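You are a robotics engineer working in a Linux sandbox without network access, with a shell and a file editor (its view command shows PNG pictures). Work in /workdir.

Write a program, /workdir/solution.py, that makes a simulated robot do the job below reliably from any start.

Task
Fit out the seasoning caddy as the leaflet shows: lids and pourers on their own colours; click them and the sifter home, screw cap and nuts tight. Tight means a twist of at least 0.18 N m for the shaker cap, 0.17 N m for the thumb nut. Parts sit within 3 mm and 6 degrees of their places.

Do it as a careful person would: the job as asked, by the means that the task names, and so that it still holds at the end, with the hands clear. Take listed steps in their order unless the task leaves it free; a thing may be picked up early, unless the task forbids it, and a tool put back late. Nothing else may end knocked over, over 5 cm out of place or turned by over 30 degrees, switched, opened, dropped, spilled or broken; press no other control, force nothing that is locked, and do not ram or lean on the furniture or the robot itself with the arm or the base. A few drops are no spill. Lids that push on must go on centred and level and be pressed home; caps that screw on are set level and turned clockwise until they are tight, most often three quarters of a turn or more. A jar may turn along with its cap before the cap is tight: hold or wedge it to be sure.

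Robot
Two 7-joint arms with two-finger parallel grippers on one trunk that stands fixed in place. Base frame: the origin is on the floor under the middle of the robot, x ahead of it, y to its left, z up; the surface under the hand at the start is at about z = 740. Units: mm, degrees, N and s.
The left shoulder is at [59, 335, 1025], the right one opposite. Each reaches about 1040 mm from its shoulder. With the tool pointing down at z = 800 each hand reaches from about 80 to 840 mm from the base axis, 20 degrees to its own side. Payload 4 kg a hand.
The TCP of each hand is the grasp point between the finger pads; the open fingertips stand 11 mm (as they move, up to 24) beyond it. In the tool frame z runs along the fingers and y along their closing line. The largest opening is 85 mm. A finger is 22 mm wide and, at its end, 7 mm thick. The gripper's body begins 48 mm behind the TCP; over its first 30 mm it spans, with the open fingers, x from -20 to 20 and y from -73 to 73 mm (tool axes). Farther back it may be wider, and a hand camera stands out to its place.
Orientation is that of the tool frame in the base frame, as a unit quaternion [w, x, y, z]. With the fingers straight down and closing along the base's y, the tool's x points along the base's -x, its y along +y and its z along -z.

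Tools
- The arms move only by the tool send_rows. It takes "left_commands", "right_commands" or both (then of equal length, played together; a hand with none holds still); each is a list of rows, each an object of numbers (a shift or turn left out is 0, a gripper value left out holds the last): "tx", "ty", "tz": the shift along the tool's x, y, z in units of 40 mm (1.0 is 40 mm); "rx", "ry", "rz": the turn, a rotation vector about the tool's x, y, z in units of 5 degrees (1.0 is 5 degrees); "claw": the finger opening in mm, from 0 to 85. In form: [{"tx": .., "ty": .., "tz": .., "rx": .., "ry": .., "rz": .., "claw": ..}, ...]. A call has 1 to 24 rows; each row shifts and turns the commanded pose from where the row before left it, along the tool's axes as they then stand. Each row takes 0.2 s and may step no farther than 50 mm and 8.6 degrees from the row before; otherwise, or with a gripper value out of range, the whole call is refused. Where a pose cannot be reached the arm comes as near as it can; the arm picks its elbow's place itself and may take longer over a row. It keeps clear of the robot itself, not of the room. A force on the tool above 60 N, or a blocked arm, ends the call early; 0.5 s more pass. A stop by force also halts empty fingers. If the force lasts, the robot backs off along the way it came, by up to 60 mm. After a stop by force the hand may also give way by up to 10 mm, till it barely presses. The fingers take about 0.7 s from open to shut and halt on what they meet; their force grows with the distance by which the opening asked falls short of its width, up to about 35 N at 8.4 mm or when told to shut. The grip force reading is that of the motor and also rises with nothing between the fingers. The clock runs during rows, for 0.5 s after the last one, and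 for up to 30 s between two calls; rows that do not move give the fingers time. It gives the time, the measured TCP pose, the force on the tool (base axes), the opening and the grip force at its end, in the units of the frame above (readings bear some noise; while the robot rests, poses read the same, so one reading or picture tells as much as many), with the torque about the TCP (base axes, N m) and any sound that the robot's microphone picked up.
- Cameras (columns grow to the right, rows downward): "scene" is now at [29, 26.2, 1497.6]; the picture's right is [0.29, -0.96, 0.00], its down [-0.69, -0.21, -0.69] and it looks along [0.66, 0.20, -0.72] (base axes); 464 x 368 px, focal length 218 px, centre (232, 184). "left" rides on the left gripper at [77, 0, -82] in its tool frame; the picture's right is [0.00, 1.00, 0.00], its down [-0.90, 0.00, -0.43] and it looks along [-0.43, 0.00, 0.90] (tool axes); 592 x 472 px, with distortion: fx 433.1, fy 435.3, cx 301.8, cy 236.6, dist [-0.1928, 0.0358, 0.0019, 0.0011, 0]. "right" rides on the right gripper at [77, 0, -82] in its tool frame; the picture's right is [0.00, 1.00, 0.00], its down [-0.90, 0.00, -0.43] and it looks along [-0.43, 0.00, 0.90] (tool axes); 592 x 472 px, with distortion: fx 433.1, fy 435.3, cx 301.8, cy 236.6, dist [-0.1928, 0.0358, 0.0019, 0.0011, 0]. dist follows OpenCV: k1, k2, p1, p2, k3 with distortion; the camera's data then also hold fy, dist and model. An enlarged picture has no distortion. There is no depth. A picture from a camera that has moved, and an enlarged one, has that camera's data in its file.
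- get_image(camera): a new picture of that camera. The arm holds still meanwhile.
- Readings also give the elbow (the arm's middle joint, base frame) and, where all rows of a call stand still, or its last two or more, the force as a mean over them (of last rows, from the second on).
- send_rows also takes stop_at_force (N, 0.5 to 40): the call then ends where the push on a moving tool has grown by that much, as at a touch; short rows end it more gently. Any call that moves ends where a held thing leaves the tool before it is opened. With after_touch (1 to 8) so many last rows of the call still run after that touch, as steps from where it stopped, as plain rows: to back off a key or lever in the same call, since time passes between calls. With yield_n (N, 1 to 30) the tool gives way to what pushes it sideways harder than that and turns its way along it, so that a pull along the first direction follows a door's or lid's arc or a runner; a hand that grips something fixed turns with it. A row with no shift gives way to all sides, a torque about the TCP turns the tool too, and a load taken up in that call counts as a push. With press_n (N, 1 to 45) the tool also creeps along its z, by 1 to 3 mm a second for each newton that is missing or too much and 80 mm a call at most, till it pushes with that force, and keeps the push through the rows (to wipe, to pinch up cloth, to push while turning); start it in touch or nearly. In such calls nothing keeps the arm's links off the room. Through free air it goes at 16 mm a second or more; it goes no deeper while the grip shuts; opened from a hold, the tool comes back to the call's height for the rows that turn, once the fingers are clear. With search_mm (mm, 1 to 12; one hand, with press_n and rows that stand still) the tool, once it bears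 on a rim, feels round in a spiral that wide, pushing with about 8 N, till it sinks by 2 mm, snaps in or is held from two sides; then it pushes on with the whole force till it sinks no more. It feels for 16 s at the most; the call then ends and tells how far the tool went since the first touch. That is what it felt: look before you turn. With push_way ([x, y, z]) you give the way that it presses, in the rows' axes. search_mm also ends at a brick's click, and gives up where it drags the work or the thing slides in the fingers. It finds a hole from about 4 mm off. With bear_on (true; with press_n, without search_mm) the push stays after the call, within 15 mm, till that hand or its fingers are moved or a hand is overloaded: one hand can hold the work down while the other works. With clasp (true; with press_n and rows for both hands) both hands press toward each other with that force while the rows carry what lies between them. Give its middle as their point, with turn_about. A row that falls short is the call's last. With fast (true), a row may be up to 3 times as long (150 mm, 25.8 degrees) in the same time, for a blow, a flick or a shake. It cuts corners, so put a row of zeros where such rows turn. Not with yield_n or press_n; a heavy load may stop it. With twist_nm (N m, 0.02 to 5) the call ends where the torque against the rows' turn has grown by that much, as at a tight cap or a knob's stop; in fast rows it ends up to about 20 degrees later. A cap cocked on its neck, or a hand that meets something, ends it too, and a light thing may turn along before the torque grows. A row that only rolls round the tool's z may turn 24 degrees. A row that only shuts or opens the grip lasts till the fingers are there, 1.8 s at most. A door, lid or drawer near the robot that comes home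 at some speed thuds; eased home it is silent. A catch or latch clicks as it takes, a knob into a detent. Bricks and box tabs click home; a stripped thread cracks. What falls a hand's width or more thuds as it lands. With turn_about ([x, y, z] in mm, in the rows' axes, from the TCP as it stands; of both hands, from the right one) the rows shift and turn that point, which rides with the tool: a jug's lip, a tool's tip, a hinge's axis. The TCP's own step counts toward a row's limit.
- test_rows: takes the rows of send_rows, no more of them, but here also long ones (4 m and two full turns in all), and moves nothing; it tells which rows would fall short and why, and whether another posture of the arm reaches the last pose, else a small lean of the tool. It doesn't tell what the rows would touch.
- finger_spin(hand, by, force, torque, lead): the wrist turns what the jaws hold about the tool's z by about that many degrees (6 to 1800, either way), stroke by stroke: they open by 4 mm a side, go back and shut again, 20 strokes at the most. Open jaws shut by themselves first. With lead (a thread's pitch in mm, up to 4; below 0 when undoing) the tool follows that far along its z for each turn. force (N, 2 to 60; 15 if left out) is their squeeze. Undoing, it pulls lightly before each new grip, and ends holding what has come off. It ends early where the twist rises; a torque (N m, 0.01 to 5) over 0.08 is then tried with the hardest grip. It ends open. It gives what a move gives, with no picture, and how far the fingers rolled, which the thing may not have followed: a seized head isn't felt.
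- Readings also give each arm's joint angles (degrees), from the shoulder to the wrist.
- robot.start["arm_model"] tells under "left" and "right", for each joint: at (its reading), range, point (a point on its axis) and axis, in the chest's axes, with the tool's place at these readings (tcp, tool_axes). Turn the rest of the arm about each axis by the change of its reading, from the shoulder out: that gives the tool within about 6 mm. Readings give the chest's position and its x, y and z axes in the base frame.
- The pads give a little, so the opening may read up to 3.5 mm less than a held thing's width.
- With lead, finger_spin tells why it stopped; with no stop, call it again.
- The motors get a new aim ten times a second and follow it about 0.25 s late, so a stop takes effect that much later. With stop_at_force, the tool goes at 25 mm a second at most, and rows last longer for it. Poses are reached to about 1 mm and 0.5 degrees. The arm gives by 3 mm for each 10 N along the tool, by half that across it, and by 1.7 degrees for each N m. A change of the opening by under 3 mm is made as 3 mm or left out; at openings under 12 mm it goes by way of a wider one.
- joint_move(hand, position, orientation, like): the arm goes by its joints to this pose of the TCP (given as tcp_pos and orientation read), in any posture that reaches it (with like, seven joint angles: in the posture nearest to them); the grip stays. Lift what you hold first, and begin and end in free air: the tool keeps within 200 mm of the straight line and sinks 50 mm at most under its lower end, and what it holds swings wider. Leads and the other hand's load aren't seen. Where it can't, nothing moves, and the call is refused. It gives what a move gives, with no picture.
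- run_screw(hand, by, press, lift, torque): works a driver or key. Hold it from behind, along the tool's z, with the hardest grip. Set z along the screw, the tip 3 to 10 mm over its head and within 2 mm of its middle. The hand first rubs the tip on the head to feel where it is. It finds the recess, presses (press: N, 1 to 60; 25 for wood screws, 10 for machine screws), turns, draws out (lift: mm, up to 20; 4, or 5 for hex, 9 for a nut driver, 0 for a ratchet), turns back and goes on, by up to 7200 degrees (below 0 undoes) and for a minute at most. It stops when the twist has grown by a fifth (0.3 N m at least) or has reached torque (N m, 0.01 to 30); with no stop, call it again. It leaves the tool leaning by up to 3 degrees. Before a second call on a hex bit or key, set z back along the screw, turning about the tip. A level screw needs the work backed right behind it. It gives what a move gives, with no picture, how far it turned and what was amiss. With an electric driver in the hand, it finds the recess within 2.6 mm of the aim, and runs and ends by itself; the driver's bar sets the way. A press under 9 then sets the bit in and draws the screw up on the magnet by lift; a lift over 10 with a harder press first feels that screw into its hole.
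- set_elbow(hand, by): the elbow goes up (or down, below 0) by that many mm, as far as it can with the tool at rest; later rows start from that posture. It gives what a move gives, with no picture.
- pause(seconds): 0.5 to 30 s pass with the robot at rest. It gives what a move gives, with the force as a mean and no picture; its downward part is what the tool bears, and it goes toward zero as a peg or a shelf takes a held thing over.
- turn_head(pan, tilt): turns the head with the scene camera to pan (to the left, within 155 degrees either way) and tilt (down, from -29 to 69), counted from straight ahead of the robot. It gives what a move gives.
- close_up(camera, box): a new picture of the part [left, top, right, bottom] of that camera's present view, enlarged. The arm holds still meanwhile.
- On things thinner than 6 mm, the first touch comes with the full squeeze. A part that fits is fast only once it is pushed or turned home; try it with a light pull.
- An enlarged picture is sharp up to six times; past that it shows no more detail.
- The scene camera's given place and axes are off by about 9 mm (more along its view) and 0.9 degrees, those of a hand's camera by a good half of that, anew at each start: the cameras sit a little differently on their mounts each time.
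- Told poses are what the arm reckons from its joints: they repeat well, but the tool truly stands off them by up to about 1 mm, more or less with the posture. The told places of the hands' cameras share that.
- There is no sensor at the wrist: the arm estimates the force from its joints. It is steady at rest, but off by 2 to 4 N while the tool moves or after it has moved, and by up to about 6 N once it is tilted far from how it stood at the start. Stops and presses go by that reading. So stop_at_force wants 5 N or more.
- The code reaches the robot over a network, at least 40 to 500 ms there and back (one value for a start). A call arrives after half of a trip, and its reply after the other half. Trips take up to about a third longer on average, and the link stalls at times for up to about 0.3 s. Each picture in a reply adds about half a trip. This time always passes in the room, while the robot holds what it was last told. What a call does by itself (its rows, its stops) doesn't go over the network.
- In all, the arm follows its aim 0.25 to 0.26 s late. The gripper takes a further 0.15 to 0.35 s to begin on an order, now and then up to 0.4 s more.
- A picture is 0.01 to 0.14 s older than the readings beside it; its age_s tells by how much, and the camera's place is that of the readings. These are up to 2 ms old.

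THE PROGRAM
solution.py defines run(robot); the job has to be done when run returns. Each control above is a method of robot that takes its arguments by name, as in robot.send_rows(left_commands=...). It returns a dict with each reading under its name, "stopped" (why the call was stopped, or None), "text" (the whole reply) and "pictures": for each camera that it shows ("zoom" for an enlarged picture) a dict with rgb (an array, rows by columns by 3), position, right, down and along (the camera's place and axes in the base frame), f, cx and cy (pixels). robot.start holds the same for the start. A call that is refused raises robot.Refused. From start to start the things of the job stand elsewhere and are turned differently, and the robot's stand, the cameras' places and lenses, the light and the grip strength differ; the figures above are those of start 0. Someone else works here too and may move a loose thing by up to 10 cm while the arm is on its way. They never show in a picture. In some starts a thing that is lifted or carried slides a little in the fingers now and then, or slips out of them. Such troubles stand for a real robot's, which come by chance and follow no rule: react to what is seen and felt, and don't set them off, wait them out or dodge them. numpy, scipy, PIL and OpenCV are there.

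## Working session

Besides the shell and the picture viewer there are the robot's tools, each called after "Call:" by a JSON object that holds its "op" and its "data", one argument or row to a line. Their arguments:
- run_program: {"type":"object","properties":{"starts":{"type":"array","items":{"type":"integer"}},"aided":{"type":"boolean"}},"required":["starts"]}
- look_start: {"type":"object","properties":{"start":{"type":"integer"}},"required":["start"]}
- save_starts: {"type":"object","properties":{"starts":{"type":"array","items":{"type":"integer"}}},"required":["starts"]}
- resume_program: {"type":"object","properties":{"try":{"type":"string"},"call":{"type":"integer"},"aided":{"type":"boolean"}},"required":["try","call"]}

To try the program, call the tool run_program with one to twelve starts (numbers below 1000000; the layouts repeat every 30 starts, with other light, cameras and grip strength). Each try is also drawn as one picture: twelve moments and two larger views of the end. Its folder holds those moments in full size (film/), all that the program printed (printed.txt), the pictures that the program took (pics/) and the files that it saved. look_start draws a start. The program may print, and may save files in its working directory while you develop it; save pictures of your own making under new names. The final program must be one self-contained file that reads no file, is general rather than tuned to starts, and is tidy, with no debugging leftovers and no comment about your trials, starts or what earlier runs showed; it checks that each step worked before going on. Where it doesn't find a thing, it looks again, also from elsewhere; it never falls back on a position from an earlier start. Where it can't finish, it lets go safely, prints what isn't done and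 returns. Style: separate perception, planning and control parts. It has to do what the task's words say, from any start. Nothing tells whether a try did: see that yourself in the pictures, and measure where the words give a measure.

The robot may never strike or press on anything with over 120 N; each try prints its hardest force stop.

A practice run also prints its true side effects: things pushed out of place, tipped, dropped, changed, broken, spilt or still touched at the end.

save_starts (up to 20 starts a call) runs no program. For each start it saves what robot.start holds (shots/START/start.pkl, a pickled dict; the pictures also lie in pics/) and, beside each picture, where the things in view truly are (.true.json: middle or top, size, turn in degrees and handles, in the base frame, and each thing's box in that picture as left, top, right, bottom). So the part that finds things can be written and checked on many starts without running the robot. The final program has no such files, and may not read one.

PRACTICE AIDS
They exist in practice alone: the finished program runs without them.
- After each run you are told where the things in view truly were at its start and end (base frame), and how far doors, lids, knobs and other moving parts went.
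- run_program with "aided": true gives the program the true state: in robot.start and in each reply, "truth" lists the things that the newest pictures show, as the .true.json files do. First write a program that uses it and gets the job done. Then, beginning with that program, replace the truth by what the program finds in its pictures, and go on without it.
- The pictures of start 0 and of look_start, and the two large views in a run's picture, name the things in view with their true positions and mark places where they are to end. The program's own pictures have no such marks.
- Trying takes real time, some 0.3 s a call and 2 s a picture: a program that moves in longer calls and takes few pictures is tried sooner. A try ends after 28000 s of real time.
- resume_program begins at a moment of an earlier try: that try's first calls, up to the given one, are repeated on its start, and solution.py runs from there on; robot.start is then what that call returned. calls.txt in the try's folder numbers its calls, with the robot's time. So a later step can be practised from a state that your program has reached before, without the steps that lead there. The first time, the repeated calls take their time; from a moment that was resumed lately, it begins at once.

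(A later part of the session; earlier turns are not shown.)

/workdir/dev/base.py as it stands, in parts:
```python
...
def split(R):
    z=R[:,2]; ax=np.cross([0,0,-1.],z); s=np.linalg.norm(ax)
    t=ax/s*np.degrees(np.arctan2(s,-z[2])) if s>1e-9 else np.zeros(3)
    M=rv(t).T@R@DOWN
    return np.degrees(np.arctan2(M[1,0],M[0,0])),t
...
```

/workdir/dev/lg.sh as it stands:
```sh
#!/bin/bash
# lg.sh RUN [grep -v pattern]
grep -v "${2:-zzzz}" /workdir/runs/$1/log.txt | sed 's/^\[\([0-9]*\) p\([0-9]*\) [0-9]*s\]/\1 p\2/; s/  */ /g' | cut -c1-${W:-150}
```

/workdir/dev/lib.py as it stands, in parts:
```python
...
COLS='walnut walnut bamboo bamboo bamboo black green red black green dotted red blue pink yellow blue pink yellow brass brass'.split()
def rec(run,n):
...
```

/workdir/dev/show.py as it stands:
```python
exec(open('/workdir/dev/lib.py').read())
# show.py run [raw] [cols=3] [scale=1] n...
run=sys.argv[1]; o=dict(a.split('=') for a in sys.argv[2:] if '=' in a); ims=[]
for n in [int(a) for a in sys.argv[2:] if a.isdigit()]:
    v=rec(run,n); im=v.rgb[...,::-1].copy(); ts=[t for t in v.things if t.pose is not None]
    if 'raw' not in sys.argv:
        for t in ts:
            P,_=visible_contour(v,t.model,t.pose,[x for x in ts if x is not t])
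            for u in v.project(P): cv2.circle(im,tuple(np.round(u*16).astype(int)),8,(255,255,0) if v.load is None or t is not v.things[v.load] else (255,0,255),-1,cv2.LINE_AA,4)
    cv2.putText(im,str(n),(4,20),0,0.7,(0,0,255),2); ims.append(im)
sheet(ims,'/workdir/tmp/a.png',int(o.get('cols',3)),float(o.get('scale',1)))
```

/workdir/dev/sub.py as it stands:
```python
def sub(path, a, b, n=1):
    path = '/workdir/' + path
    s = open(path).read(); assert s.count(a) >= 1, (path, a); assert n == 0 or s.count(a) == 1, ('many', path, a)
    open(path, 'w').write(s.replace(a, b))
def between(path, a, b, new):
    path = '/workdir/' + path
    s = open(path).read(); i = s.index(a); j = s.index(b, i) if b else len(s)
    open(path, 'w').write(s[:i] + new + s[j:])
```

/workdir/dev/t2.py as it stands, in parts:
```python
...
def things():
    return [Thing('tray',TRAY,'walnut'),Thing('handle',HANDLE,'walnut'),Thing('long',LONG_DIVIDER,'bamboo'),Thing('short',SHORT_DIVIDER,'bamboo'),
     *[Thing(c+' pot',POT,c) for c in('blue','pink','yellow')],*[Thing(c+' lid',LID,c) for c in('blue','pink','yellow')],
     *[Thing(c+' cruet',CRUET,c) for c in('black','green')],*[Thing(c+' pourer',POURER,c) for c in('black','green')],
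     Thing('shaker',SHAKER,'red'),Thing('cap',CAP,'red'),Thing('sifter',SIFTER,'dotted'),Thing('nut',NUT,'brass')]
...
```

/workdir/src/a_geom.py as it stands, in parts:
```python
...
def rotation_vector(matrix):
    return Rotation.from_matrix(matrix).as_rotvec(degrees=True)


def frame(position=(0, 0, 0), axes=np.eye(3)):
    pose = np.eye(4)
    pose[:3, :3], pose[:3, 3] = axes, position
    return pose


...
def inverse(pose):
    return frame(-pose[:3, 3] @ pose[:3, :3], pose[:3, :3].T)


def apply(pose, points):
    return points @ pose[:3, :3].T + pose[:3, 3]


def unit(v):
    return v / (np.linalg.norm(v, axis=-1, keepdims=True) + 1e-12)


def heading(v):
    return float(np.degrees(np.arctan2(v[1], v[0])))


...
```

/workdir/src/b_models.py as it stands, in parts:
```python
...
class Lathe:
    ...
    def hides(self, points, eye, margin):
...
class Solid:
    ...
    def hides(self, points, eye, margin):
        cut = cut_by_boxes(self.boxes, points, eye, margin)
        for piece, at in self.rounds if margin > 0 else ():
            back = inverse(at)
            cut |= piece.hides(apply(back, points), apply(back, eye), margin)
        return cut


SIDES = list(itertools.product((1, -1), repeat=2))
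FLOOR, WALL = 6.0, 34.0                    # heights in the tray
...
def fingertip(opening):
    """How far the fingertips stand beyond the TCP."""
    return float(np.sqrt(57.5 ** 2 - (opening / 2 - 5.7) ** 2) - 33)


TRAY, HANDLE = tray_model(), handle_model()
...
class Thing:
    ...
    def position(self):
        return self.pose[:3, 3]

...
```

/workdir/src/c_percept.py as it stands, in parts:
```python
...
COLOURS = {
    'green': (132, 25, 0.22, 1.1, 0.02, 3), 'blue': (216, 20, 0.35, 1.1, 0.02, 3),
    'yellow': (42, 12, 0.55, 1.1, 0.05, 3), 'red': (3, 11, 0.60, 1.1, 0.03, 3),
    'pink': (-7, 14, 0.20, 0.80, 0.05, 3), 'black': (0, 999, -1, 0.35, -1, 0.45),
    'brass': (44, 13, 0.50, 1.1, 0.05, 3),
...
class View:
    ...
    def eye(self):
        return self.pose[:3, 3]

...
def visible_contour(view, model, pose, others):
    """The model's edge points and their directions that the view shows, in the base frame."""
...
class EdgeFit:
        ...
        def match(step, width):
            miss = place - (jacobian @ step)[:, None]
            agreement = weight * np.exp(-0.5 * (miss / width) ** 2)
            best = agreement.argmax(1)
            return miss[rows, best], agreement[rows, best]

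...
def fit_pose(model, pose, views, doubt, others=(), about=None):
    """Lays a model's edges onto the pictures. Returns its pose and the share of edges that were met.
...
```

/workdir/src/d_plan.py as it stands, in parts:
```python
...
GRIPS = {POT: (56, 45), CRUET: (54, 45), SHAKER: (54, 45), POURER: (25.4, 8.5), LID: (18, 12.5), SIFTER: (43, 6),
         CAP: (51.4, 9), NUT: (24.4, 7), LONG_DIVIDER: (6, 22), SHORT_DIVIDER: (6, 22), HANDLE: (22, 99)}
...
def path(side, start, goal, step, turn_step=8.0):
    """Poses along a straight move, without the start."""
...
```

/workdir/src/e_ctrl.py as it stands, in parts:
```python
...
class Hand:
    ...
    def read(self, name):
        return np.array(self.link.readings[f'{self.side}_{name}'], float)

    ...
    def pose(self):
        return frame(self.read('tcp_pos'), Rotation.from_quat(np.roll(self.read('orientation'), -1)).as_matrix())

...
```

```bash
cd /workdir; bash dev/lg.sh 023_start3 'in hand\|found\|press\|twist\|nut \[' | sed -n 3,64p | cut -c1-120; python3 dev/show.py 023_start3 raw cols=3 scale=0.8 19 20 21 26 32 33
```

```text
33 p15 =========== step 0 long divider call 33 real 102
33 p15 plan long divider left [570.43 440.32 792.44] 156.60 [ 0. -0. 0.]
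36 p16 refresh long divider [-0.57 -1.44 0. ] -0.18 0.76
39 p16 grip 5.90 36.2
40 p17 refresh long divider [-0.25 -1.2 0. ] -0.03 0.71
40 p17 held [ 0.12 1.11 46.52] seen [-0.07 -0.08 -0.39] [ 0.1 -0.43 0. ]
44 p18 slide [-1.33 -0.28 -0.3 ] [ 0.27 -1.12 0. ]
44 p18 refresh tray [-0.59 -0.68 0. ] -0.06 0.92
47 p19 slide [-0.76 0.05 -0.22] [-0.03 -0.77 -0. ]
47 p19 miss [0.4 1.45 0.51] [ 0.01 0.06 -0.03]
50 p20 slide [-0.5 0. -0.21] [ 0.02 -0.71 -0. ]
50 p20 miss [ 0.51 0.32 -0.4 ] [-0.02 0.06 -0.02]
51 p20 lower -2 46 [-1.25 0.27 45.58] [-0.7 -1.7 0.5] [ 0.43 -0.14 0.08]
52 p20 lower -2 27 [-1.45 0.28 26.08] [-0.5 -0.5 1.1] [ 0.24 -0.27 0.11]
53 p20 lower 1.70 27 [ 1.89 0.7 27.48] [-0.4 -3.6 0.6] [ 0.37 -0.24 0.04]
54 p20 lower 1.70 23 [ 2.05 -0.22 24.96] [-1.7 -0.6 4.1] [-0.05 -0.03 -0.09]
55 p20 <send_rows> stopped in row 10 (left hand): the force on the tool changed by as much as was asked; the commanded p
55 p20 lower 1.20 -0.50 [ 3.24 -0.51 13.67] [-0.5 0.4 2.5] [ 0.04 -0.08 -0.02]
60 p21 refresh tray [0.81 2.78 0. ] -0.02 0.79
60 p21 =========== step 1 short divider call 60 real 171
60 p21 plan short divider left [607.67 469.45 792.44] 156.67 [ 0. -0. 0.]
65 p22 grip 5.90 36.8
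66 p23 refresh short divider [-0.73 -1.35 0. ] -0.26 0.65
66 p23 held [-22.13 0.77 46.2 ] seen [-0.15 -0.12 -0.53] [ 0.15 -0.32 -0. ]
70 p24 slide [ 0.22 -0.09 0.13] [0.02 0.28 0. ]
70 p24 refresh tray [0.17 0.36 0. ] 0.09 0.69
73 p25 slide [-1.07 -0.08 0.79] [-0.02 -0.59 -0. ]
73 p25 miss [ 1.5 0.22 -0.18] [ 0.08 -0.53 0.2 ]
76 p26 slide [-0.37 0.01 -0.15] [-0.01 -0.36 -0. ]
76 p26 miss [-0.18 0.75 0.39] [-0.09 -0.06 0.19]
77 p26 lower -2 46 [-1.49 -0.44 45.3 ] [-0.1 0. 0.2] [ 0.13 -0.2 0.25]
78 p26 <send_rows> stopped in row 10 (left hand): the force on the tool changed by as much as was asked; the commanded p
78 p26 lower -2 27 [-2.67 0.34 40.2 ] [0.5 0.8 1.8] [-0.17 -0.05 0.16]
83 p27 refresh tray [-0.3 -0.07 0. ] -0.08 0.79
83 p27 =========== step 2 short divider call 83 real 215
83 p27 plan short divider left [624.43 507.86 792.44] 156.59 [ 0. -0. 0.]
88 p28 grip 5.90 36.2
89 p29 refresh short divider [ 0.05 -1.36 0. ] -0.10 0.55
89 p29 held [-21.51 0.91 46.16] seen [-1.14 0.1 -0.62] [-0.02 -1.19 0. ]
93 p30 slide [ 0.77 -0.31 -0.62] [0.24 0.56 0. ]
93 p30 refresh tray [ 0.28 -0.03 0. ] 0.05 0.68
96 p31 slide [-0.76 -0.17 -1.7 ] [ 0.14 -1.2 0.01]
96 p31 miss [1.91 0.3 0.73] [-0.06 -1.05 0.11]
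99 p32 slide [-0.45 -0.03 -1.36] [ 0.03 -0.86 0.01]
99 p32 miss [ 0.05 -0.41 1.54] [ 0.07 -0.77 0.08]
100 p32 lower -2 46 [-2.17 0.01 45.56] [-0.8 -0.8 0.5] [ 0.24 -0.17 0.11]
101 p32 <send_rows> stopped in row 13 (left hand): the force on the tool changed by as much as was asked; the commanded 
101 p32 lower -2 27 [-2.26 -0.49 32.71] [-0.5 -0.7 0.9] [ 0.17 -0.21 0.28]
106 p33 refresh tray [-0.29 0.14 0. ] -0.05 0.79
106 p33 =========== step 3 black cruet call 106 real 268
106 p33 plan black cruet right [ 824.42 -125.36 808.18] -160.00 [ 10.26 -28.19 0. ]
114 p34 grip 53.20 36.9
115 p35 refresh black cruet [ 0.15 -0.74 0. ] 0.00 0.49
115 p35 held [-28.82 -0.53 59.43] seen [-0.31 0.08 -1.76] [-0.1 -0.91 -0. ]
120 p36 slide [-0.09 -0.09 0.52] [0.07 0.18 0. ]
120 p36 refresh tray [1.12 1.76 0. ] 0.16 0.79
123 p37 slide [ 0.81 -0.1 0.89] [-0.07 -0.11 -0. ]
123 p37 miss [ 0.49 -0.51 -0.29] [-0.13 0. 0.04]
125 p37 down [0.41 0.18 0.68] [2. 0.5 2.4]
129 p38 refresh tray [-0.39 -0.26 0. ] 0.00 0.76
129 p38 refresh black cruet [ 0.98 -0.47 0. ] -0.00 0.35
129 p38 placed [0.07 1.39 0. ]
```

View /workdir/tmp/a.png

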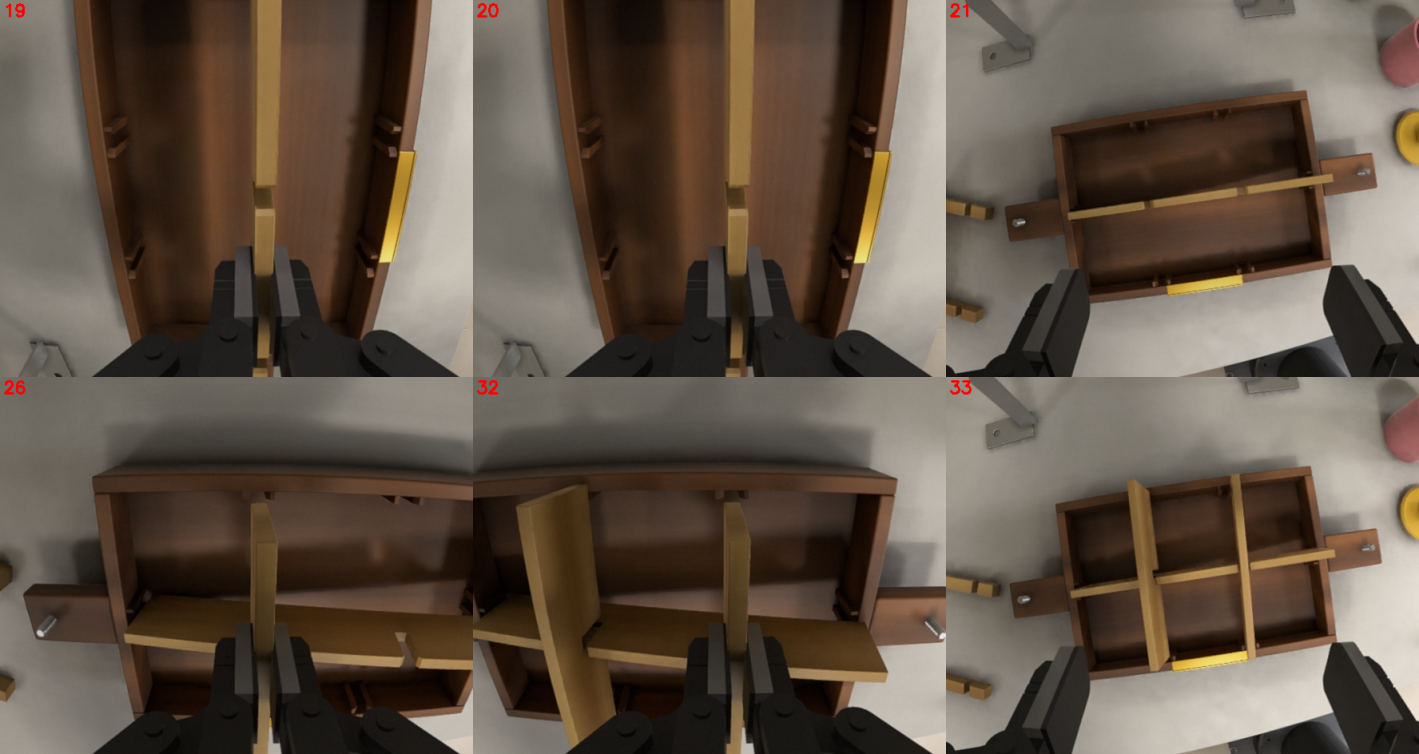

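```bash
cd /workdir; cat > dev/t7.py <<'E'
exec(open('/workdir/dev/lib.py').read())
def fit(v,th,grip,doubt):
    about=v.tool@frame(Z*(fingertip(v.opening)-10))
    down=v.tool[:3,1]
    x=unit(np.cross(down,Z)); about=frame(about[:3,3],np.stack([x,down,np.cross(x,down)],1))
    p,s=fit_pose(th.model,v.tool@grip,[v],doubt,(),about)
    return inverse(v.tool)@p,s,about
for run in sorted(glob.glob('runs/023_*')):
    run=run[5:]; last=None
    for n in range(16,400):
        if not os.path.exists(f'runs/{run}/v/{n:03d}.pkl'): break
        v=rec(run,n)
        if v.load is None: last=None; continue
        th=v.things[v.load]
        if abs(v.opening-GRIPS[th.model][0])>4: continue
        if last!=v.load:
            u=rec(run,n-1)
            if u.load is not None: continue
            g0,s0,_=fit(u,th,v.grip,(2,.2,2.5,.2,3,0)); last=v.load
        R=[fit(v,th,g0,d) for d in ((.2,.2,.2,.1,.2,0),(.2,.2,4,.1,4,0),(3,.2,4,.1,4,0))]
        f=lambda g:np.hstack([(R[0][2][:3,:3].T@((v.tool@g)[:3,3]-(v.tool@g0)[:3,3]))[[0,2]],rotation_vector(g[:3,:3]@g0[:3,:3].T)[1]])
        if max(R[1][1],R[2][1])-R[0][1]>0.045 or np.abs(f(R[1][0])).max()>1.5: print(run[9:],n,COLS[v.load],v.load,'%.2f |'%s0,*['%.2f %s'%(s,f(g).round(1)) for g,s,_ in R])
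E
python3 dev/t7.py
```

```text
0 33 bamboo 4 0.82 | 0.79 [-0.  0.  0.] 0.90 [-1.4 -0.5  2.7] 0.92 [-0.8 -0.3  2.2]
0 34 bamboo 4 0.82 | 0.79 [-0.  0.  0.] 0.90 [-1.3 -0.3  2.5] 0.91 [-0.9 -0.1  2.1]
0 69 dotted 10 0.68 | 0.62 [-0.   0.1 -0.1] 0.65 [ 0.1  0.3 -0.6] 0.66 [-0.2  0.9 -0.3]
0 70 dotted 10 0.68 | 0.61 [-0.   0.1 -0.1] 0.65 [ 0.1  0.4 -0.6] 0.66 [-0.3  1.  -0.1]
2 18 bamboo 2 0.84 | 0.79 [-0. -0. -0.] 0.82 [ 0.9  0.1 -1.8] 0.81 [-0.6  0.4 -1.8]
2 19 bamboo 2 0.84 | 0.77 [-0. -0. -0.] 0.80 [ 1.  -0.1 -1.8] 0.79 [-0.5  0.2 -1.5]
2 49 black 8 0.63 | 0.52 [ 0.1  0.1 -0. ] 0.57 [ 0.6  0.5 -1.7] 0.61 [-1.1  2.5 -1.4]
2 50 black 8 0.63 | 0.52 [ 0.1  0.1 -0. ] 0.55 [ 0.4  0.5 -1.3] 0.60 [-1.2  2.6 -1.1]
2 55 green 9 0.57 | 0.51 [-0. -0. -0.] 0.53 [ 0.5  0.4 -1.7] 0.56 [-1.   2.2 -1.5]
2 56 green 9 0.57 | 0.50 [-0.  0. -0.] 0.52 [ 0.5  0.4 -1.7] 0.57 [-1.   2.4 -1.6]
2 57 green 9 0.57 | 0.50 [-0.  0. -0.] 0.52 [ 0.5  0.4 -1.6] 0.57 [-0.9  2.2 -1.5]
2 62 dotted 10 0.59 | 0.47 [ 0.2  0.2 -0.1] 0.54 [ 0.8 -0.7 -3.8] 0.55 [ 0.   0.3 -2.6]
2 63 dotted 10 0.59 | 0.45 [ 0.2  0.2 -0.1] 0.53 [ 0.8 -0.7 -3.7] 0.54 [-0.   0.3 -2.5]
2 68 red 11 0.66 | 0.50 [ 0.   0.2 -0.1] 0.58 [-0.   0.9 -0.5] 0.60 [-0.6  1.8  0.2]
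2 69 red 11 0.66 | 0.51 [ 0.   0.2 -0.1] 0.58 [-0.1  1.  -0.4] 0.60 [-0.7  1.9  0.3]
2 74 blue 12 0.67 | 0.52 [-0.1  0.   0.1] 0.61 [-1.1  0.9  0.6] 0.61 [-0.9  1.3  0.2]
2 107 walnut 1 0.56 | 0.49 [-0.  0.  0.] 0.49 [-0.1  0.1  0. ] 0.55 [-2.5  1.3  0.9]
2 108 walnut 1 0.56 | 0.50 [-0.   0.1  0. ] 0.51 [-0.1  0.2  0. ] 0.56 [-2.4  1.3  0.8]
3 18 bamboo 2 0.65 | 0.72 [ 0. -0. -0.] 0.73 [ 0.9  1.2 -1.5] 0.72 [ 1.5  0.8 -1.4]
3 19 bamboo 2 0.65 | 0.59 [ 0. -0. -0.] 0.59 [ 1.   0.8 -1.8] 0.63 [ 2.7  0.4 -2.2]
3 20 bamboo 2 0.65 | 0.61 [ 0. -0. -0.] 0.61 [ 1.   0.9 -1.8] 0.64 [ 2.5  0.6 -2.1]
3 25 bamboo 4 0.66 | 0.59 [0. 0. 0.] 0.66 [ 1.6  5.  -3. ] 0.66 [ 1.8  4.6 -3. ]
3 26 bamboo 4 0.66 | 0.59 [0. 0. 0.] 0.65 [ 1.6  5.1 -3. ] 0.64 [ 1.9  4.3 -2.9]
3 30 bamboo 3 0.53 | 0.59 [0.1 0.  0. ] 0.61 [ 0.6  2.2 -1.1] 0.61 [ 0.6  2.  -1. ]
3 31 bamboo 3 0.53 | 0.52 [0.1 0.  0. ] 0.55 [ 1.   3.1 -1.8] 0.53 [ 0.9  0.1 -0.7]
3 32 bamboo 3 0.53 | 0.56 [0. 0. 0.] 0.60 [ 1.3  4.2 -2.4] 0.57 [ 1.4  0.  -1.1]
3 37 black 5 0.65 | 0.24 [-0.1  0.1  0. ] 0.59 [ 1.5 -0.6 -1.8] 0.65 [-1.2 -0.3 -0.1]
3 49 red 7 0.16 | 0.29 [ 0.  -0.   0.1] 0.43 [-7.  -4.5  6.5] 0.72 [-7.7 -0.8  3.9]
3 50 red 7 0.16 | 0.29 [-0.1 -0.1  0.1] 0.44 [-6.7 -7.1  6.5] 0.72 [-7.7 -0.7  3.8]
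3 52 red 7 0.15 | 0.26 [-0.2 -0.  -0. ] 0.43 [-0.9 -6.4  0.6] 0.72 [-4.2 -2.4  0.2]
3 53 red 7 0.15 | 0.25 [-0.1 -0.1 -0.1] 0.39 [-0.3 -6.5  0.1] 0.60 [-4.4  0.5 -0.3]
3 55 red 7 0.16 | 0.34 [ 0.  -0.3 -0. ] 0.54 [ 1.4 -1.8 -1.9] 0.72 [-1.6 -0.7 -0.2]
3 56 red 7 0.16 | 0.33 [-0.3 -0.2  0.1] 0.52 [ 1.4 -1.7 -2. ] 0.73 [-1.5 -0.6 -0.2]
4 18 bamboo 2 0.87 | 0.79 [ 0. -0. -0.] 0.79 [ 0.9  0.5 -1.6] 0.79 [ 0.3  0.5 -1.5]
4 24 bamboo 3 0.75 | 0.73 [-0.  0.  0.] 0.75 [ 0.3  1.6 -0.6] 0.75 [-0.1  1.8 -0.4]
5 18 bamboo 2 0.82 | 0.60 [ 0. -0. -0.] 0.64 [ 1.2 -0.3 -2.2] 0.64 [ 1.1 -0.3 -2.3]
5 19 bamboo 2 0.82 | 0.70 [ 0. -0. -0.] 0.73 [ 1.1 -0.5 -2.1] 0.73 [ 1.4 -0.5 -2.1]
5 35 bamboo 4 0.84 | 0.69 [-0.  0.  0.] 0.77 [-1.1  0.5  2. ] 0.77 [-0.7  0.4  1.7]
5 36 bamboo 4 0.84 | 0.65 [-0.  0.  0.] 0.73 [-1.   0.5  1.9] 0.72 [-0.6  0.3  1.7]
5 58 black 8 0.67 | 0.59 [0.  0.1 0. ] 0.60 [-0.   0.4 -0.3] 0.66 [-1.2  2.7 -1.9]
5 59 black 8 0.67 | 0.61 [ 0.   0.1 -0. ] 0.62 [ 0.1  0.3 -0.5] 0.66 [-0.9  1.9 -1.1]
5 72 dotted 10 0.71 | 0.57 [ 0.1  0.1 -0.1] 0.59 [ 0.6 -0.6 -2.4] 0.59 [ 0.2 -0.1 -2. ]
5 151 brass 19 0.83 | 0.69 [ 0.  -0.   0.1] 0.81 [-0.3  0.3  1.9] 0.82 [-0.1 -0.1  1.9]
5 152 brass 19 0.83 | 0.70 [ 0.  -0.   0.1] 0.81 [-0.3  0.4  1.9] 0.82 [-0.2  0.   1.9]
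5 153 brass 19 0.83 | 0.68 [0.  0.1 0. ] 0.76 [-0.5  0.5  1.8] 0.76 [-0.5  0.6  1.8]
5 154 brass 19 0.83 | 0.72 [0.1 0.1 0.1] 0.78 [-0.4  0.5  1.5] 0.78 [-0.4  0.4  1.5]
6 29 bamboo 4 0.80 | 0.75 [-0.1  0.   0. ] 0.75 [-0.   0.1 -0.1] 0.80 [-0.9  2.3  0.1]
7 51 black 8 0.64 | 0.51 [ 0.   0.  -0.1] 0.55 [ 0.5  0.4 -1.6] 0.61 [-1.2  2.2 -1.3]
7 52 black 8 0.64 | 0.50 [-0.  0. -0.] 0.54 [ 0.5  0.3 -1.5] 0.60 [-1.6  2.7 -1.2]
7 53 black 8 0.64 | 0.51 [ 0.  0. -0.] 0.53 [ 0.5  0.4 -1.5] 0.59 [-1.4  2.8 -1.2]
7 56 black 8 0.64 | 0.51 [-0.  0. -0.] 0.53 [ 0.5  0.4 -1.5] 0.61 [-1.4  2.8 -1.3]
7 57 black 8 0.64 | 0.51 [-0.  0. -0.] 0.54 [ 0.4  0.4 -1.4] 0.62 [-1.5  2.9 -1.3]
7 60 black 8 0.64 | 0.50 [-0.  0. -0.] 0.53 [ 0.5  0.4 -1.5] 0.61 [-1.6  2.9 -1.3]
7 63 black 8 0.64 | 0.51 [-0.  0. -0.] 0.54 [ 0.5  0.4 -1.6] 0.61 [-1.5  2.9 -1.4]
7 64 black 8 0.64 | 0.51 [ 0.   0.1 -0. ] 0.54 [ 0.5  0.4 -1.6] 0.59 [-1.1  2.4 -1.4]
8 24 bamboo 4 0.77 | 0.80 [-0. -0. -0.] 0.84 [ 0.1  1.3 -0.2] 0.84 [ 0.2  1.2 -0.2]
```

```bash
cd /workdir; cat > dev/t7.py <<'E'
exec(open('/workdir/dev/lib.py').read())
import collections
def fit(v,th,grip,doubt):
    about=v.tool@frame(Z*(fingertip(v.opening)-10))
    down=v.tool[:3,1]
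    x=unit(np.cross(down,Z)); about=frame(about[:3,3],np.stack([x,down,np.cross(x,down)],1))
    p,s=fit_pose(th.model,v.tool@grip,[v],doubt,(),about)
    return p,s,about
S=collections.defaultdict(list)
for run in sorted(glob.glob('runs/023_*')):
    run=run[5:]; last=None
    for n in range(16,400):
        if not os.path.exists(f'runs/{run}/v/{n:03d}.pkl'): break
        v=rec(run,n)
        if v.load is None: last=None; continue
        th=v.things[v.load]
        if abs(v.opening-GRIPS[th.model][0])>4: continue
        if last!=v.load:
            u=rec(run,n-1)
            if u.load is not None: continue
            g0=v.grip; last=v.load
        R=[fit(v,th,g0,d) for d in ((.5,.3,.7,.2,.5,0),(.7,.3,4,.2,4,0),(3,.3,4,.2,4,0))]
        A=R[0][2]
        def f(p):
            m=inverse(A)@p@inverse(v.tool@g0)@A
            return np.hstack([m[[0,2],3],rotation_vector(m[:3,:3])[1]])
        S[v.load].append(np.hstack([f(R[2][0]),R[0][1],R[2][1]-R[0][1]]))
        if max(R[1][1],R[2][1])-R[0][1]>0.05: print(run[9:],n,COLS[v.load],v.load,*['%.2f %s'%(s,f(p).round(1)) for p,s,_ in R])
for k in sorted(S):
    a=np.array(S[k]); print(k,COLS[k],len(a),np.median(a,0),np.percentile(np.abs(a-np.median(a,0)),80,axis=0))
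E
python3 dev/t7.py
```

```text
0 33 bamboo 4 0.76 [-0.3  0.3  0.2] 0.92 [-0.2  1.6  2.8] 0.92 [-0.3  1.6  3. ]
0 34 bamboo 4 0.76 [-0.5  0.3  0.1] 0.91 [-0.3  1.6  2.9] 0.91 [-0.5  1.8  3. ]
0 74 red 11 0.61 [-1.3  0.9 -0.5] 0.72 [-2.1  1.9  0.4] 0.73 [-2.2  2.1  0.6]
0 120 brass 18 0.70 [-0.4  0.8 -0.2] 0.75 [-1.   1.5 -0. ] 0.75 [-1.3  1.8  0.1]
0 121 brass 18 0.65 [-0.5  0.8  0. ] 0.72 [-1.1  1.6  0.2] 0.74 [-1.4  1.9  0.2]
2 23 bamboo 3 0.67 [-0.   0.2  0. ] 0.81 [0.1 3.3 1.3] 0.81 [0.1 3.3 1.3]
2 24 bamboo 3 0.69 [0.  0.3 0.1] 0.85 [0.  3.2 1.4] 0.85 [0.1 3.2 1.4]
2 28 bamboo 4 0.69 [-0.2  0.3  0.2] 0.77 [-0.9  1.9  0.7] 0.79 [-1.5  3.1  1.1]
2 29 bamboo 4 0.73 [-0.2  0.4  0.2] 0.81 [-0.9  2.3  0.5] 0.82 [-1.6  3.5  1. ]
2 62 dotted 10 0.46 [-0.3  1.1 -0.4] 0.55 [-1.2  1.2 -2.8] 0.54 [-1.4  1.8 -2.2]
2 63 dotted 10 0.44 [-0.2  1.1 -0.3] 0.54 [-1.2  1.3 -2.7] 0.54 [-1.4  1.9 -2. ]
2 68 red 11 0.53 [-0.4  1.3 -0.1] 0.60 [-0.9  2.7  1.2] 0.60 [-1.   3.   1.5]
2 69 red 11 0.52 [-0.3  1.3 -0.1] 0.60 [-0.9  2.7  1.3] 0.60 [-1.1  3.1  1.6]
3 25 bamboo 4 0.59 [ 0.1 -0.1 -0.1] 0.66 [ 0.   4.1 -3.3] 0.66 [ 0.   4.  -3.3]
3 26 bamboo 4 0.59 [ 0.1 -0.  -0.1] 0.65 [ 0.1  4.  -3.3] 0.64 [ 0.2  3.6 -3.2]
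5 35 bamboo 4 0.65 [-0.5  0.1  0. ] 0.76 [-0.4  1.6  2.8] 0.77 [-0.7  1.8  3.2]
5 36 bamboo 4 0.64 [-0.   0.1 -0. ] 0.72 [0.3 1.7 1.3] 0.73 [-0.7  1.6  3.2]
5 151 brass 19 0.75 [0.1 0.  0.5] 0.82 [0.2 0.5 2. ] 0.82 [0.2 0.4 2. ]
5 152 brass 19 0.75 [0.1 0.1 0.5] 0.82 [0.2 0.5 2. ] 0.82 [0.2 0.5 2. ]
5 153 brass 19 0.70 [0.  0.3 0.4] 0.76 [-0.3  1.   1.9] 0.76 [-0.5  1.1  1.9]
6 25 bamboo 3 0.82 [-0.2 -0.   0.2] 0.86 [-0.2 -1.4  1.5] 0.87 [-1.   1.3  1.2]
6 29 bamboo 4 0.75 [-0.2  0.1  0.2] 0.79 [-0.8  1.4  0.7] 0.82 [-1.2  2.5  0.7]
7 23 bamboo 3 0.57 [-0.2  0.2  0.1] 0.69 [-0.2  2.1  2.1] 0.68 [-0.5  2.2  2.4]
7 24 bamboo 3 0.66 [-0.2  0.3  0.1] 0.80 [-0.2  2.2  1.8] 0.80 [-0.3  2.3  2. ]
7 28 bamboo 4 0.68 [ 0.2 -0.1 -0. ] 0.73 [-1.   1.9  1. ] 0.75 [-1.5  1.9  1.9]
7 29 bamboo 4 0.67 [ 0.1  0.2 -0. ] 0.76 [-0.7  1.2  0.9] 0.78 [-1.5  2.2  1.6]
7 30 bamboo 4 0.65 [ 0.1  0.2 -0. ] 0.74 [-0.7  1.1  0.9] 0.76 [-1.5  2.2  1.6]
7 50 black 8 0.58 [ 0.1 -0.1  0.1] 0.63 [ 0.4 -0.9  1.9] 0.63 [ 1.  -1.5  1.9]
7 55 black 8 0.59 [ 0.2 -0.2 -0.2] 0.64 [ 0.8 -1.4  2. ] 0.65 [ 1.4 -2.3  2. ]
7 59 black 8 0.57 [ 0.2 -0.2 -0. ] 0.63 [ 0.7 -1.4  2. ] 0.65 [ 1.5 -2.3  2. ]
7 62 black 8 0.58 [ 0.1 -0.1 -0.2] 0.63 [ 0.7 -1.3  1.9] 0.64 [ 1.5 -2.3  2. ]
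8 23 bamboo 4 0.71 [0.2 0.2 0.1] 0.76 [0.3 2.3 0.9] 0.77 [0.6 2.  0.7]
8 24 bamboo 4 0.75 [0.2 0.3 0.1] 0.84 [0.4 2.6 1.6] 0.84 [0.7 2.3 1.3]
1 walnut 6 [-0.7   0.03  1.1   0.58  0.03] [0.2  0.81 0.28 0.06 0.01]
2 bamboo 17 [-0.6   0.84 -1.22  0.78  0.01] [0.96 0.69 1.24 0.1  0.03]
3 bamboo 17 [-0.32  1.99  0.71  0.74  0.04] [0.94 1.64 1.41 0.14 0.07]
4 bamboo 20 [-0.63  2.07  1.02  0.7   0.07] [0.89 1.11 2.05 0.09 0.05]
5 black 15 [ 0.48  0.4  -1.08  0.63  0.  ] [0.23 0.5  0.39 0.04 0.01]
6 green 16 [-0.65  1.53  0.04  0.56  0.  ] [0.27 0.86 0.16 0.04 0.01]
7 red 19 [-0.46  0.95  0.38  0.72  0.  ] [0.32 0.67 0.13 0.04 0.  ]
8 black 26 [-0.8   1.04  0.63  0.59  0.02] [0.62 1.11 1.32 0.05 0.02]
9 green 13 [-1.16  1.52  0.15  0.63  0.02] [0.45 0.52 1.2  0.07 0.01]
10 dotted 12 [-0.66  1.15 -0.07  0.59  0.02] [0.49 0.8  1.5  0.12 0.03]
11 red 11 [-0.87  1.72  0.83  0.63  0.02] [0.32 0.81 0.36 0.11 0.05]
12 blue 8 [-0.14  0.64  0.33  0.66  0.  ] [0.43 0.68 0.46 0.05 0.  ]
13 pink 7 [-0.82  0.97  0.53  0.62  0.01] [1.24 2.28 0.53 0.05 0.  ]
14 yellow 7 [-0.01  0.29  0.54  0.67  0.  ] [0.42 0.4  0.15 0.06 0.  ]
15 blue 9 [-1.02  1.53 -0.22  0.63  0.01] [0.47 0.63 0.69 0.07 0.02]
16 pink 7 [-0.3   1.13  0.6   0.61  0.01] [0.16 0.78 0.56 0.11 0.01]
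17 yellow 8 [-0.7   1.12  0.08  0.68  0.01] [0.57 0.39 0.2  0.07 0.  ]
18 brass 6 [-0.46  0.71  0.03  0.7   0.01] [0.81 1.13 0.14 0.04 0.05]
19 brass 10 [-0.63  1.09  0.52  0.71  0.05] [0.6  0.54 1.39 0.05 0.03]
```

```bash
cd /workdir; cp -r src old/src_c; cat dev/t1.py dev/t2.py | head -60; grep -h -B3 -A3 'fell short' runs/023_start6/log.txt | cut -c1-330
```

```text
exec(open('/workdir/dev/lib.py').read())
out={}
for s in range(1,13):
    R=f'runs/007_start{s}/'; t0=time.time()
    tr=[t for t in pickle.load(open(R+'truth.pkl','rb')) if t['name']=='caddy tray'][-1]
    v=load(R+'sL0.pkl',[0,0,0,0,0,0]); tray=Thing('tray',TRAY,'walnut')
    f=sightings(v,tray,TABLE); pose=f[0][1]
    if pose[1,0]>0: pose=pose@standing((0,0,0),180)
    t1=time.time()
    vs=[v]+[load(R+'cal%d.pkl'%k) for k in range(5)]
    m,P,sup=calibrate(vs,pose,np.zeros(6)); m,P,sup=calibrate(vs,P,m); b=np.mean([v.bias for v in vs],0)
    print(s,[round(x[0],2) for x in f],'L',m,'cam',P[:3,3]-[*tr['centre'][:2],740],'tcp',P[:3,3]-b-[*tr['centre'][:2],740],round(heading(P[:3,0])-tr['yaw'],2),round(sup,2),round(t1-t0,1),round(time.time()-t1,1))
    vs=[load(R+'rcal%d.pkl'%k) for k in range(2)]
    m2,P2,sup=calibrate(vs,P,np.zeros(6)); m2,P2,sup=calibrate(vs,P2,m2); b2=np.mean([v.bias for v in vs],0)
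    print('      R',m2,'cam',P2[:3,3]-[*tr['centre'][:2],740],'tcp',P2[:3,3]-b2-[*tr['centre'][:2],740],round(heading(P2[:3,0])-heading(P[:3,0]),2),round(sup,2))
    out[s]=(m,m2,P)
pickle.dump(out,open('tmp/cal.pkl','wb'))
exec(open('/workdir/dev/lib.py').read())
import os
cal=pickle.load(open('tmp/cal.pkl','rb'))
def things():
    return [Thing('tray',TRAY,'walnut'),Thing('handle',HANDLE,'walnut'),Thing('long',LONG_DIVIDER,'bamboo'),Thing('short',SHORT_DIVIDER,'bamboo'),
     *[Thing(c+' pot',POT,c) for c in('blue','pink','yellow')],*[Thing(c+' lid',LID,c) for c in('blue','pink','yellow')],
     *[Thing(c+' cruet',CRUET,c) for c in('black','green')],*[Thing(c+' pourer',POURER,c) for c in('black','green')],
     Thing('shaker',SHAKER,'red'),Thing('cap',CAP,'red'),Thing('sifter',SIFTER,'dotted'),Thing('nut',NUT,'brass')]
for s in map(int,sys.argv[1:]):
    R=f'runs/007_start{s}/'; t0=time.time(); mL,mR,_=cal[s]
    vs=[load(R+n+'.pkl',mL if 'L' in n else mR) for n in('sL0','sL1','sL2','sR0','sR1')]
    items=[]; line_=''
    for t in things()[:int(os.environ.get("N",99))]:
        f=sorted([(m,p,i) for i,v in enumerate(vs) for m,p in sightings(v,t,TABLE+(6 if t.colour=='bamboo' else 0))],key=lambda a:-a[0])
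        g=[]
        for m,p,i in f:
            if all(np.linalg.norm(p[:3,3]-q[:3,3])>15 for _,q,_ in g): g.append((m,p,i))
        n=2 if t.name in('short','nut') else 1
        items+=[(t.model,p) for m,p,i in g[:n]]
        line_+=' | %s '%t.name+' '.join('%.2f'%m for m,p,i in g[:n+1])
    print(s,round(time.time()-t0),line_)
    sheet([overlay(v,items) for v in vs]+[cv2.cvtColor((vs[0].mask('walnut')*255).astype(np.uint8),cv2.COLOR_GRAY2BGR)],f'tmp/s{s}.png')
[113 p33 195s] held [-31.72  -0.09  59.89] seen [-1.08  0.1  -1.22] [-0.09 -1.08 -0.  ]
[116 p33 202s]   <send_rows> None | left hand out of reach, approached as far as the arm can: row 16 (row 16: joint 6 at its end (1 is at the shoulder); short by 16.0 mm and 4.0 degrees)
[117 p33 203s]   <send_rows> None | left hand out of reach, approached as far as the arm can: row 1 (row 1: joint 6 at its end (1 is at the shoulder); short by 12.0 mm and 3.0 degrees)
[117 p33 203s] TROUBLE the left hand fell short of its goal
[118 p33 205s]   <send_rows> None | left hand out of reach, approached as far as the arm can: row 3 (row 3: joint 6 at its end (1 is at the shoulder); short by 9.0 mm and 0.0 degrees)
[120 p34 209s] refresh tray [0.18 0.17 0.  ] 0.01 0.77
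[122 p35 213s] in hand support 0.68
--
    hand.go(waypoint, 30 if load else 45, claw=opening if waypoint[2, 3] >= hand.aim[2, 3] - 200 else None)
    ~~~~~~~^^^^^^^^^^^^^^^^^^^^^^^^^^^^^^^^^^^^^^^^^^^^^^^^^^^^^^^^^^^^^^^^^^^^^^^^^^^^^^^^^^^^^^^^^^^^^^^^
  File "solution.py", line 918, in go
    raise Trouble(f'the {self.side} hand fell short of its goal')
<run_path>.Trouble: the left hand fell short of its goal

[353 p73 588s] END real 982
```

```bash
cd /workdir; python3 - <<'E'
exec(open('dev/sub.py').read())
sub('src/c_percept.py',"'green': (132, 25, 0.22, 1.1, 0.02, 3)","'green': (125, 35, 0.22, 1.1, 0.02, 3)")
sub('src/c_percept.py',"'black': (0, 999, -1, 0.35, -1, 0.45)","'black': (0, 999, -1, 0.25, -1, 0.45)")
sub('src/b_models.py','''SIDES = list(''','''class Assembly:
    """Models that are joined, each with its pose."""

    def __init__(self, pieces):
        self.pieces = pieces

    def contour(self, eye):
        edges = []
        for model, at in self.pieces:
            points, tangents = model.contour(apply(inverse(at), eye))
            points, seen = apply(at, points), np.ones(len(points), bool)
            for other, back in [(other, inverse(pose)) for other, pose in self.pieces if pose is not at]:
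                seen &= ~other.hides(apply(back, points), apply(back, eye), 0.8)
            edges.append(np.hstack([points, tangents @ at[:3, :3].T])[seen])
        return np.hsplit(np.vstack(edges), 2)


SIDES = list(''')
E
cat > dev/t8.py <<'E'
exec(open('/workdir/dev/lib.py').read())
import re
for run in sorted(glob.glob('runs/023_*')):
    run=run[5:]
    if run[-1]=='3': continue
    out=[]
    for l in open(f'runs/{run}/log.txt'):
        m=re.match(r'\[\d+ p(\d+) \d+s\] refresh tray \[(.*?)\] (\S+) (\S+)',l)
        if not m: continue
        v=rec(run,int(m[1])); T=v.things[0]
        divs=[t for t in v.things[2:5] if np.linalg.norm(t.position-T.position)<60 and v.things.index(t)!=v.load]
        others=[t for t in v.things[1:] if t not in divs]
        A=Assembly([(TRAY,np.eye(4))]+[(t.model,inverse(T.pose)@t.pose) for t in divs])
        R=[fit_pose(A,T.pose,[v],d,others) for d in((1,1,0,0,0,.3),(4,4,0,0,0,1.3))]
        old=np.array(m[2].split(),float)[:2]
        n=len(visible_contour(v,A,T.pose,others)[0])
        if np.linalg.norm(old)>2 or any(np.linalg.norm(p[:2,3]-T.position[:2]-old)>1 for p,s in R):
            print(run[9:],m[1],v.load,n,'old',old,m[3],m[4],*['| %s %.2f %.2f'%((p[:2,3]-T.position[:2]).round(1),heading((inverse(T.pose)@p)[:3,0]),s) for p,s in R])
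        out.append(R[0][1])
    print(run,np.percentile(out,[0,10,50,90]))
E
python3 dev/t8.py
```

```text
0 79 12 386 old [ 4.2  -1.08] 1.21 0.45 | [ 1.6 -0. ] -0.25 0.32 | [2.3 6.5] 1.17 0.73
0 81 None 434 old [-1.76  6.51] 0.14 0.73 | [-0.2  0.1] 0.17 0.42 | [-1.7  6.3] 0.18 0.71
0 133 None 375 old [-1.42  3.16] -0.16 0.84 | [-1.3  2.5] -0.11 0.81 | [-1.3  2.6] -0.12 0.81
023_start0 [0.32 0.65 0.76 0.82]
2 30 None 802 old [ 2.25 -0.38] 0.40 0.72 | [ 2.2 -0.5] 0.37 0.70 | [ 2.2 -0.5] 0.38 0.70
2 73 12 559 old [1.27 5.22] 0.91 0.73 | [ 2.  -1.4] 0.76 0.43 | [1.3 5.1] 0.91 0.66
023_start2 [0.43 0.59 0.68 0.76]
4 20 None 639 old [0.05 2.55] 0.06 0.79 | [0.1 2.6] 0.08 0.82 | [0.1 2.6] 0.08 0.82
4 43 None 805 old [-1.92  0.68] 0.06 0.81 | [-1.8  0.4] 0.02 0.82 | [-1.8  0.4] 0.02 0.82
023_start4 [0.68 0.73 0.8  0.82]
5 28 3 605 old [-1.13 -1.69] 0.07 0.79 | [-1.3 -1.6] 0.08 0.80 | [-1.3 -1.7] 0.08 0.80
5 31 None 710 old [-2.93  0.7 ] 0.23 0.81 | [-2.8  0.7] 0.23 0.80 | [-2.8  0.7] 0.24 0.80
5 51 7 469 old [-1.73  1.24] 0.01 0.83 | [-1.6  1.4] 0.05 0.83 | [-1.6  1.4] 0.05 0.83
5 101 14 440 old [-2.41 -0.18] 0.13 0.77 | [-2.3  0.3] 0.12 0.79 | [-2.3  0.3] 0.12 0.79
5 122 None 690 old [2.29 0.31] -0.01 0.81 | [2.3 0.4] -0.01 0.84 | [2.3 0.4] -0.01 0.84
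023_start5 [0.71 0.76 0.81 0.87]
6 47 None 626 old [-0.18 -0.8 ] -0.03 0.68 | [-0.3  0.4] -0.06 0.72 | [-0.3  0.4] -0.06 0.72
6 72 12 467 old [ 3.77 -0.64] 1.40 0.43 | [1.4 0.1] 0.13 0.34 | [3.1 7. ] 1.22 0.66
023_start6 [0.34 0.69 0.78 0.83]
7 20 None 660 old [0.21 2.18] 0.05 0.73 | [0.3 2.1] 0.05 0.71 | [0.3 2.2] 0.05 0.71
7 25 None 756 old [-2.76  0.76] 0.46 0.74 | [-2.6  0.8] 0.46 0.71 | [-2.7  0.8] 0.47 0.70
7 31 None 812 old [-2.1   0.05] -0.50 0.74 | [-2.  0.] -0.48 0.71 | [-2.  0.] -0.49 0.71
023_start7 [0.68 0.71 0.74 0.83]
8 20 None 600 old [-0.5  -2.35] 0.08 0.77 | [-0.4 -2.3] 0.09 0.80 | [-0.4 -2.4] 0.09 0.80
023_start8 [0.76 0.76 0.8  0.81]
```

```bash
cd /workdir; python3 dev/t2.py 1 2 3 4 5 6 7 8 9 10 11 12 | sed 's/| tray.*| black cruet/| bc/; s/| shaker.*//'
```

```text
1 13  | bc 0.46 0.14 | green cruet 0.57 0.14 | black pourer 0.63 0.28 | green pourer 0.64 0.37 
2 11  | bc 0.41 0.12 | green cruet 0.47 0.07 | black pourer 0.52 0.24 | green pourer 0.54 0.31 
3 13  | bc 0.42 0.14 | green cruet 0.52 0.09 | black pourer 0.57 0.27 | green pourer 0.63 0.31 
4 12  | bc 0.45 0.13 | green cruet 0.57 0.12 | black pourer 0.63 0.35 | green pourer 0.62 0.39 
5 11  | bc 0.56 0.12 | green cruet 0.59 0.11 | black pourer 0.61 0.25 | green pourer 0.63 0.28 
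6 11  | bc 0.50 0.17 | green cruet 0.56 0.15 | black pourer 0.57 0.29 | green pourer 0.60 0.35 
7 11  | bc 0.53 0.18 | green cruet 0.58 0.12 | black pourer 0.61 0.25 | green pourer 0.65 0.26 
8 11  | bc 0.57 0.18 | green cruet 0.58 0.14 | black pourer 0.62 0.30 | green pourer 0.59 0.32 
9 11  | bc 0.47 0.18 | green cruet 0.56 0.13 | black pourer 0.56 0.28 | green pourer 0.64 0.25 
10 11  | bc 0.58 0.21 | green cruet 0.54 0.10 | black pourer 0.65 0.28 | green pourer 0.63 0.28 
11 12  | bc 0.42 0.25 | green cruet 0.47 0.17 | black pourer 0.67 0.35 | green pourer 0.63 0.34 
12 12  | bc 0.40 0.15 | green cruet 0.58 0.17 | black pourer 0.58 0.29 | green pourer 0.71 0.35 
```

```bash
cd /workdir; for r in 0 2 5 6; do echo "== $r grip $(grep -m1 ' grip ' runs/023_start$r/log.txt | awk '{print $6}')"; grep 'spun' runs/023_start$r/log.txt | cut -d']' -f2- | tr '\n' ';' | tr -s ' '; echo; grep '\] twist\|released' runs/023_start$r/log.txt | awk '{printf "%s%s ", ($4=="released"?"R":""), $NF}'; echo; grep 'nut \[\|nut twist' runs/023_start$r/log.txt | sed 's/.*nut twist \(.*\)/T\1/; s/.*nut \[ *[^ ]* *[^ ]* *\([^ ]*\) *\].* \[.*/\1/' | tr '\n' ';'; echo; done; bash dev/lg.sh 023_start5 'in hand' | grep -B12 -A14 'nut did not' | cut -c1-130
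```

```text
== 0 grip 33.5
 spun [-1.19 -0.93 -2.24] [-1.8 -1.6 15.1]; spun [-0.39 -0.73 -1.64] [ 0.9 0.3 13.1]; spun [-1.69 -0.93 -3.44] [-3.6 0.5 14.5];
0.08 0.04 0.19 0.22 0.43 R0.01 
[536 p119 860s] refresh thumb nut [-0.51  0.27  0.  ] 0.00 0.67;43.65;42.92;42.44;41.71;41.27;39.86;39.83;39.39;39.07;38.46;38.9;T6 0.43;[618 p135 1048s] refresh thumb nut [-0.43 -0.21  0.  ] 0.00 0.69;43.23;43.06;42.86;42.67;42.06;40.59;40.11;40.01;39.24;38.57;38.81;T6 -0.03;T9 -0.07;T12 0.02;T15 0.24;T18 0.27;
== 2 grip 40.4
 spun [-0.02 0.47 -2.98] [ 0. 0.1 12.1]; spun [-0.42 -0.53 -2.18] [ 0.7 1. 11.5]; spun [-0.92 -0.83 -1.18] [-0.4 -1. 14.2];
-0.17 -0.11 0.12 -0.03 0.32 0.09 0.31 0.69 R-0.27 
[522 p114 913s] refresh thumb nut [-0.55 -0.48  0.  ] 0.00 0.69;42.87;42.56;41.98;41.31;41.25;40.83;40.15;39.05;38.55;38.41;T6 0.10;T9 0.19;T12 0.56;[609 p129 1121s] refresh thumb nut [-0.09 -0.84  0.  ] 0.00 0.68;42.9;42.35;41.45;41.03;40.77;39.82;39.33;38.13;37.8;37.25;37.7;T6 0.42;
== 5 grip 27.2
 spun [ 0.09 -1.28 -2.69] [ 1.9 0.5 11.6]; spun [-0.81 -0.88 -3.59] [-1.8 0.5 11.3]; spun [-1.31 -1.08 -2.79] [-0.4 -0.2 12.1];
0.21 0.30 0.34 0.37 0.36 0.66 R-0.08 
[582 p131 833s] refresh thumb nut [-0.65 -0.04  0.  ] 0.00 0.85;[586 p132 838s] refresh thumb nut [-0.6   0.03  0.  ] 0.00 0.80;43.15;42.58;41.98;41.72;40.85;40.53;40.33;39.68;38.22;37.91;38.19;T6 0.08;T9 -0.04;T12 0.19;T15 0.18;T18 0.37;[685 p148 1036s] refresh thumb nut [-0.3 -0.2  0. ] 0.00 0.82;42.63;42.38;41.89;40.8;41.23;40.28;39.71;39.17;38.84;38.76;T6 0.26;
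== 6 grip 34.1
 spun [-0. -0.96 -2.12] [-0.8 0.7 9.8]; spun [ 0.8 -0.56 -2.62] [ 0.7 0.5 10.8]; spun [-0.2 0.34 -2.62] [-2.3 1.2 9.9];
0.00 0.01 0.12 0.30 0.28 0.43 R0.25 

677 p145 =========== step 18 thumb nut call 677 real 1542
679 p146 refresh tray [0.86 1.44 0. ] -0.16 0.89
679 p146 plan thumb nut left [656.91 599.49 771.13] 200.00 [ 0. -0. 0.]
681 p147 found thumb nut 0.84 [656.11 598.98 740. ] 0.00
684 p147 grip 23.60 28.6
685 p148 refresh thumb nut [-0.3 -0.2 0. ] 0.00 0.82
685 p148 held [ 0.17 -0.1 30.63] seen [ 0.48 -0.01 -0.64] [-0. 0.07 0. ]
690 p149 slide [ 0.29 -0.02 -0.28] [ 0. 0.52 -0. ]
690 p149 refresh tray [-0.29 0.32 0. ] 0.19 0.71
693 p150 slide [ 0.24 0.03 -0.32] [-0. 0.35 -0. ]
693 p150 miss [-0.34 0.23 -0.28] [ 0.02 0.1 -0.14]
695 p150 down [ 0.16 -0.24 3.27] [-3.9 3.8 7.6]
695 p150 TROUBLE the thumb nut did not go down
699 p151 refresh tray [ 0.45 -0.08 0. ] -0.13 0.89
701 p152 refresh tray [0.1 0.18 0. ] 0.03 0.90
704 p153 slide [ 0.48 -0. -0.42] [ 0. 1.76 -0. ]
704 p153 refresh tray [-0.39 0.23 0. ] 0.17 0.71
707 p154 slide [-0.11 0.02 0.03] [-0. -0.21 -0. ]
707 p154 miss [-0.34 0.14 0.06] [ 0.27 0.06 -0.11]
709 p154 down [ 0.33 -0.59 -0.02] [0. 0.6 2.1]
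719 p155 nut [ -17.51 -149.25 42.63] 0.78 [1.4 0.4 0.2]
724 p156 nut [ -17.32 -149.59 42.38] 0.81 [-0.3 0.7 0.1]
729 p157 nut [ -17.55 -150.01 41.89] 0.83 [ 0.7 0.2 -1.8]
735 p158 nut [ -16.27 -149.68 40.8 ] 0.78 [ 0.4 1.4 -1.5]
740 p159 nut [ -16.57 -149.79 41.23] 0.84 [-0.1 1. -1.2]
745 p160 nut [ -16.31 -149.76 40.28] 0.86 [ 0.9 -0.1 -0.8]
750 p161 nut [ -16.52 -149.95 39.71] 0.85 [1.1 2.5 0.7]
```

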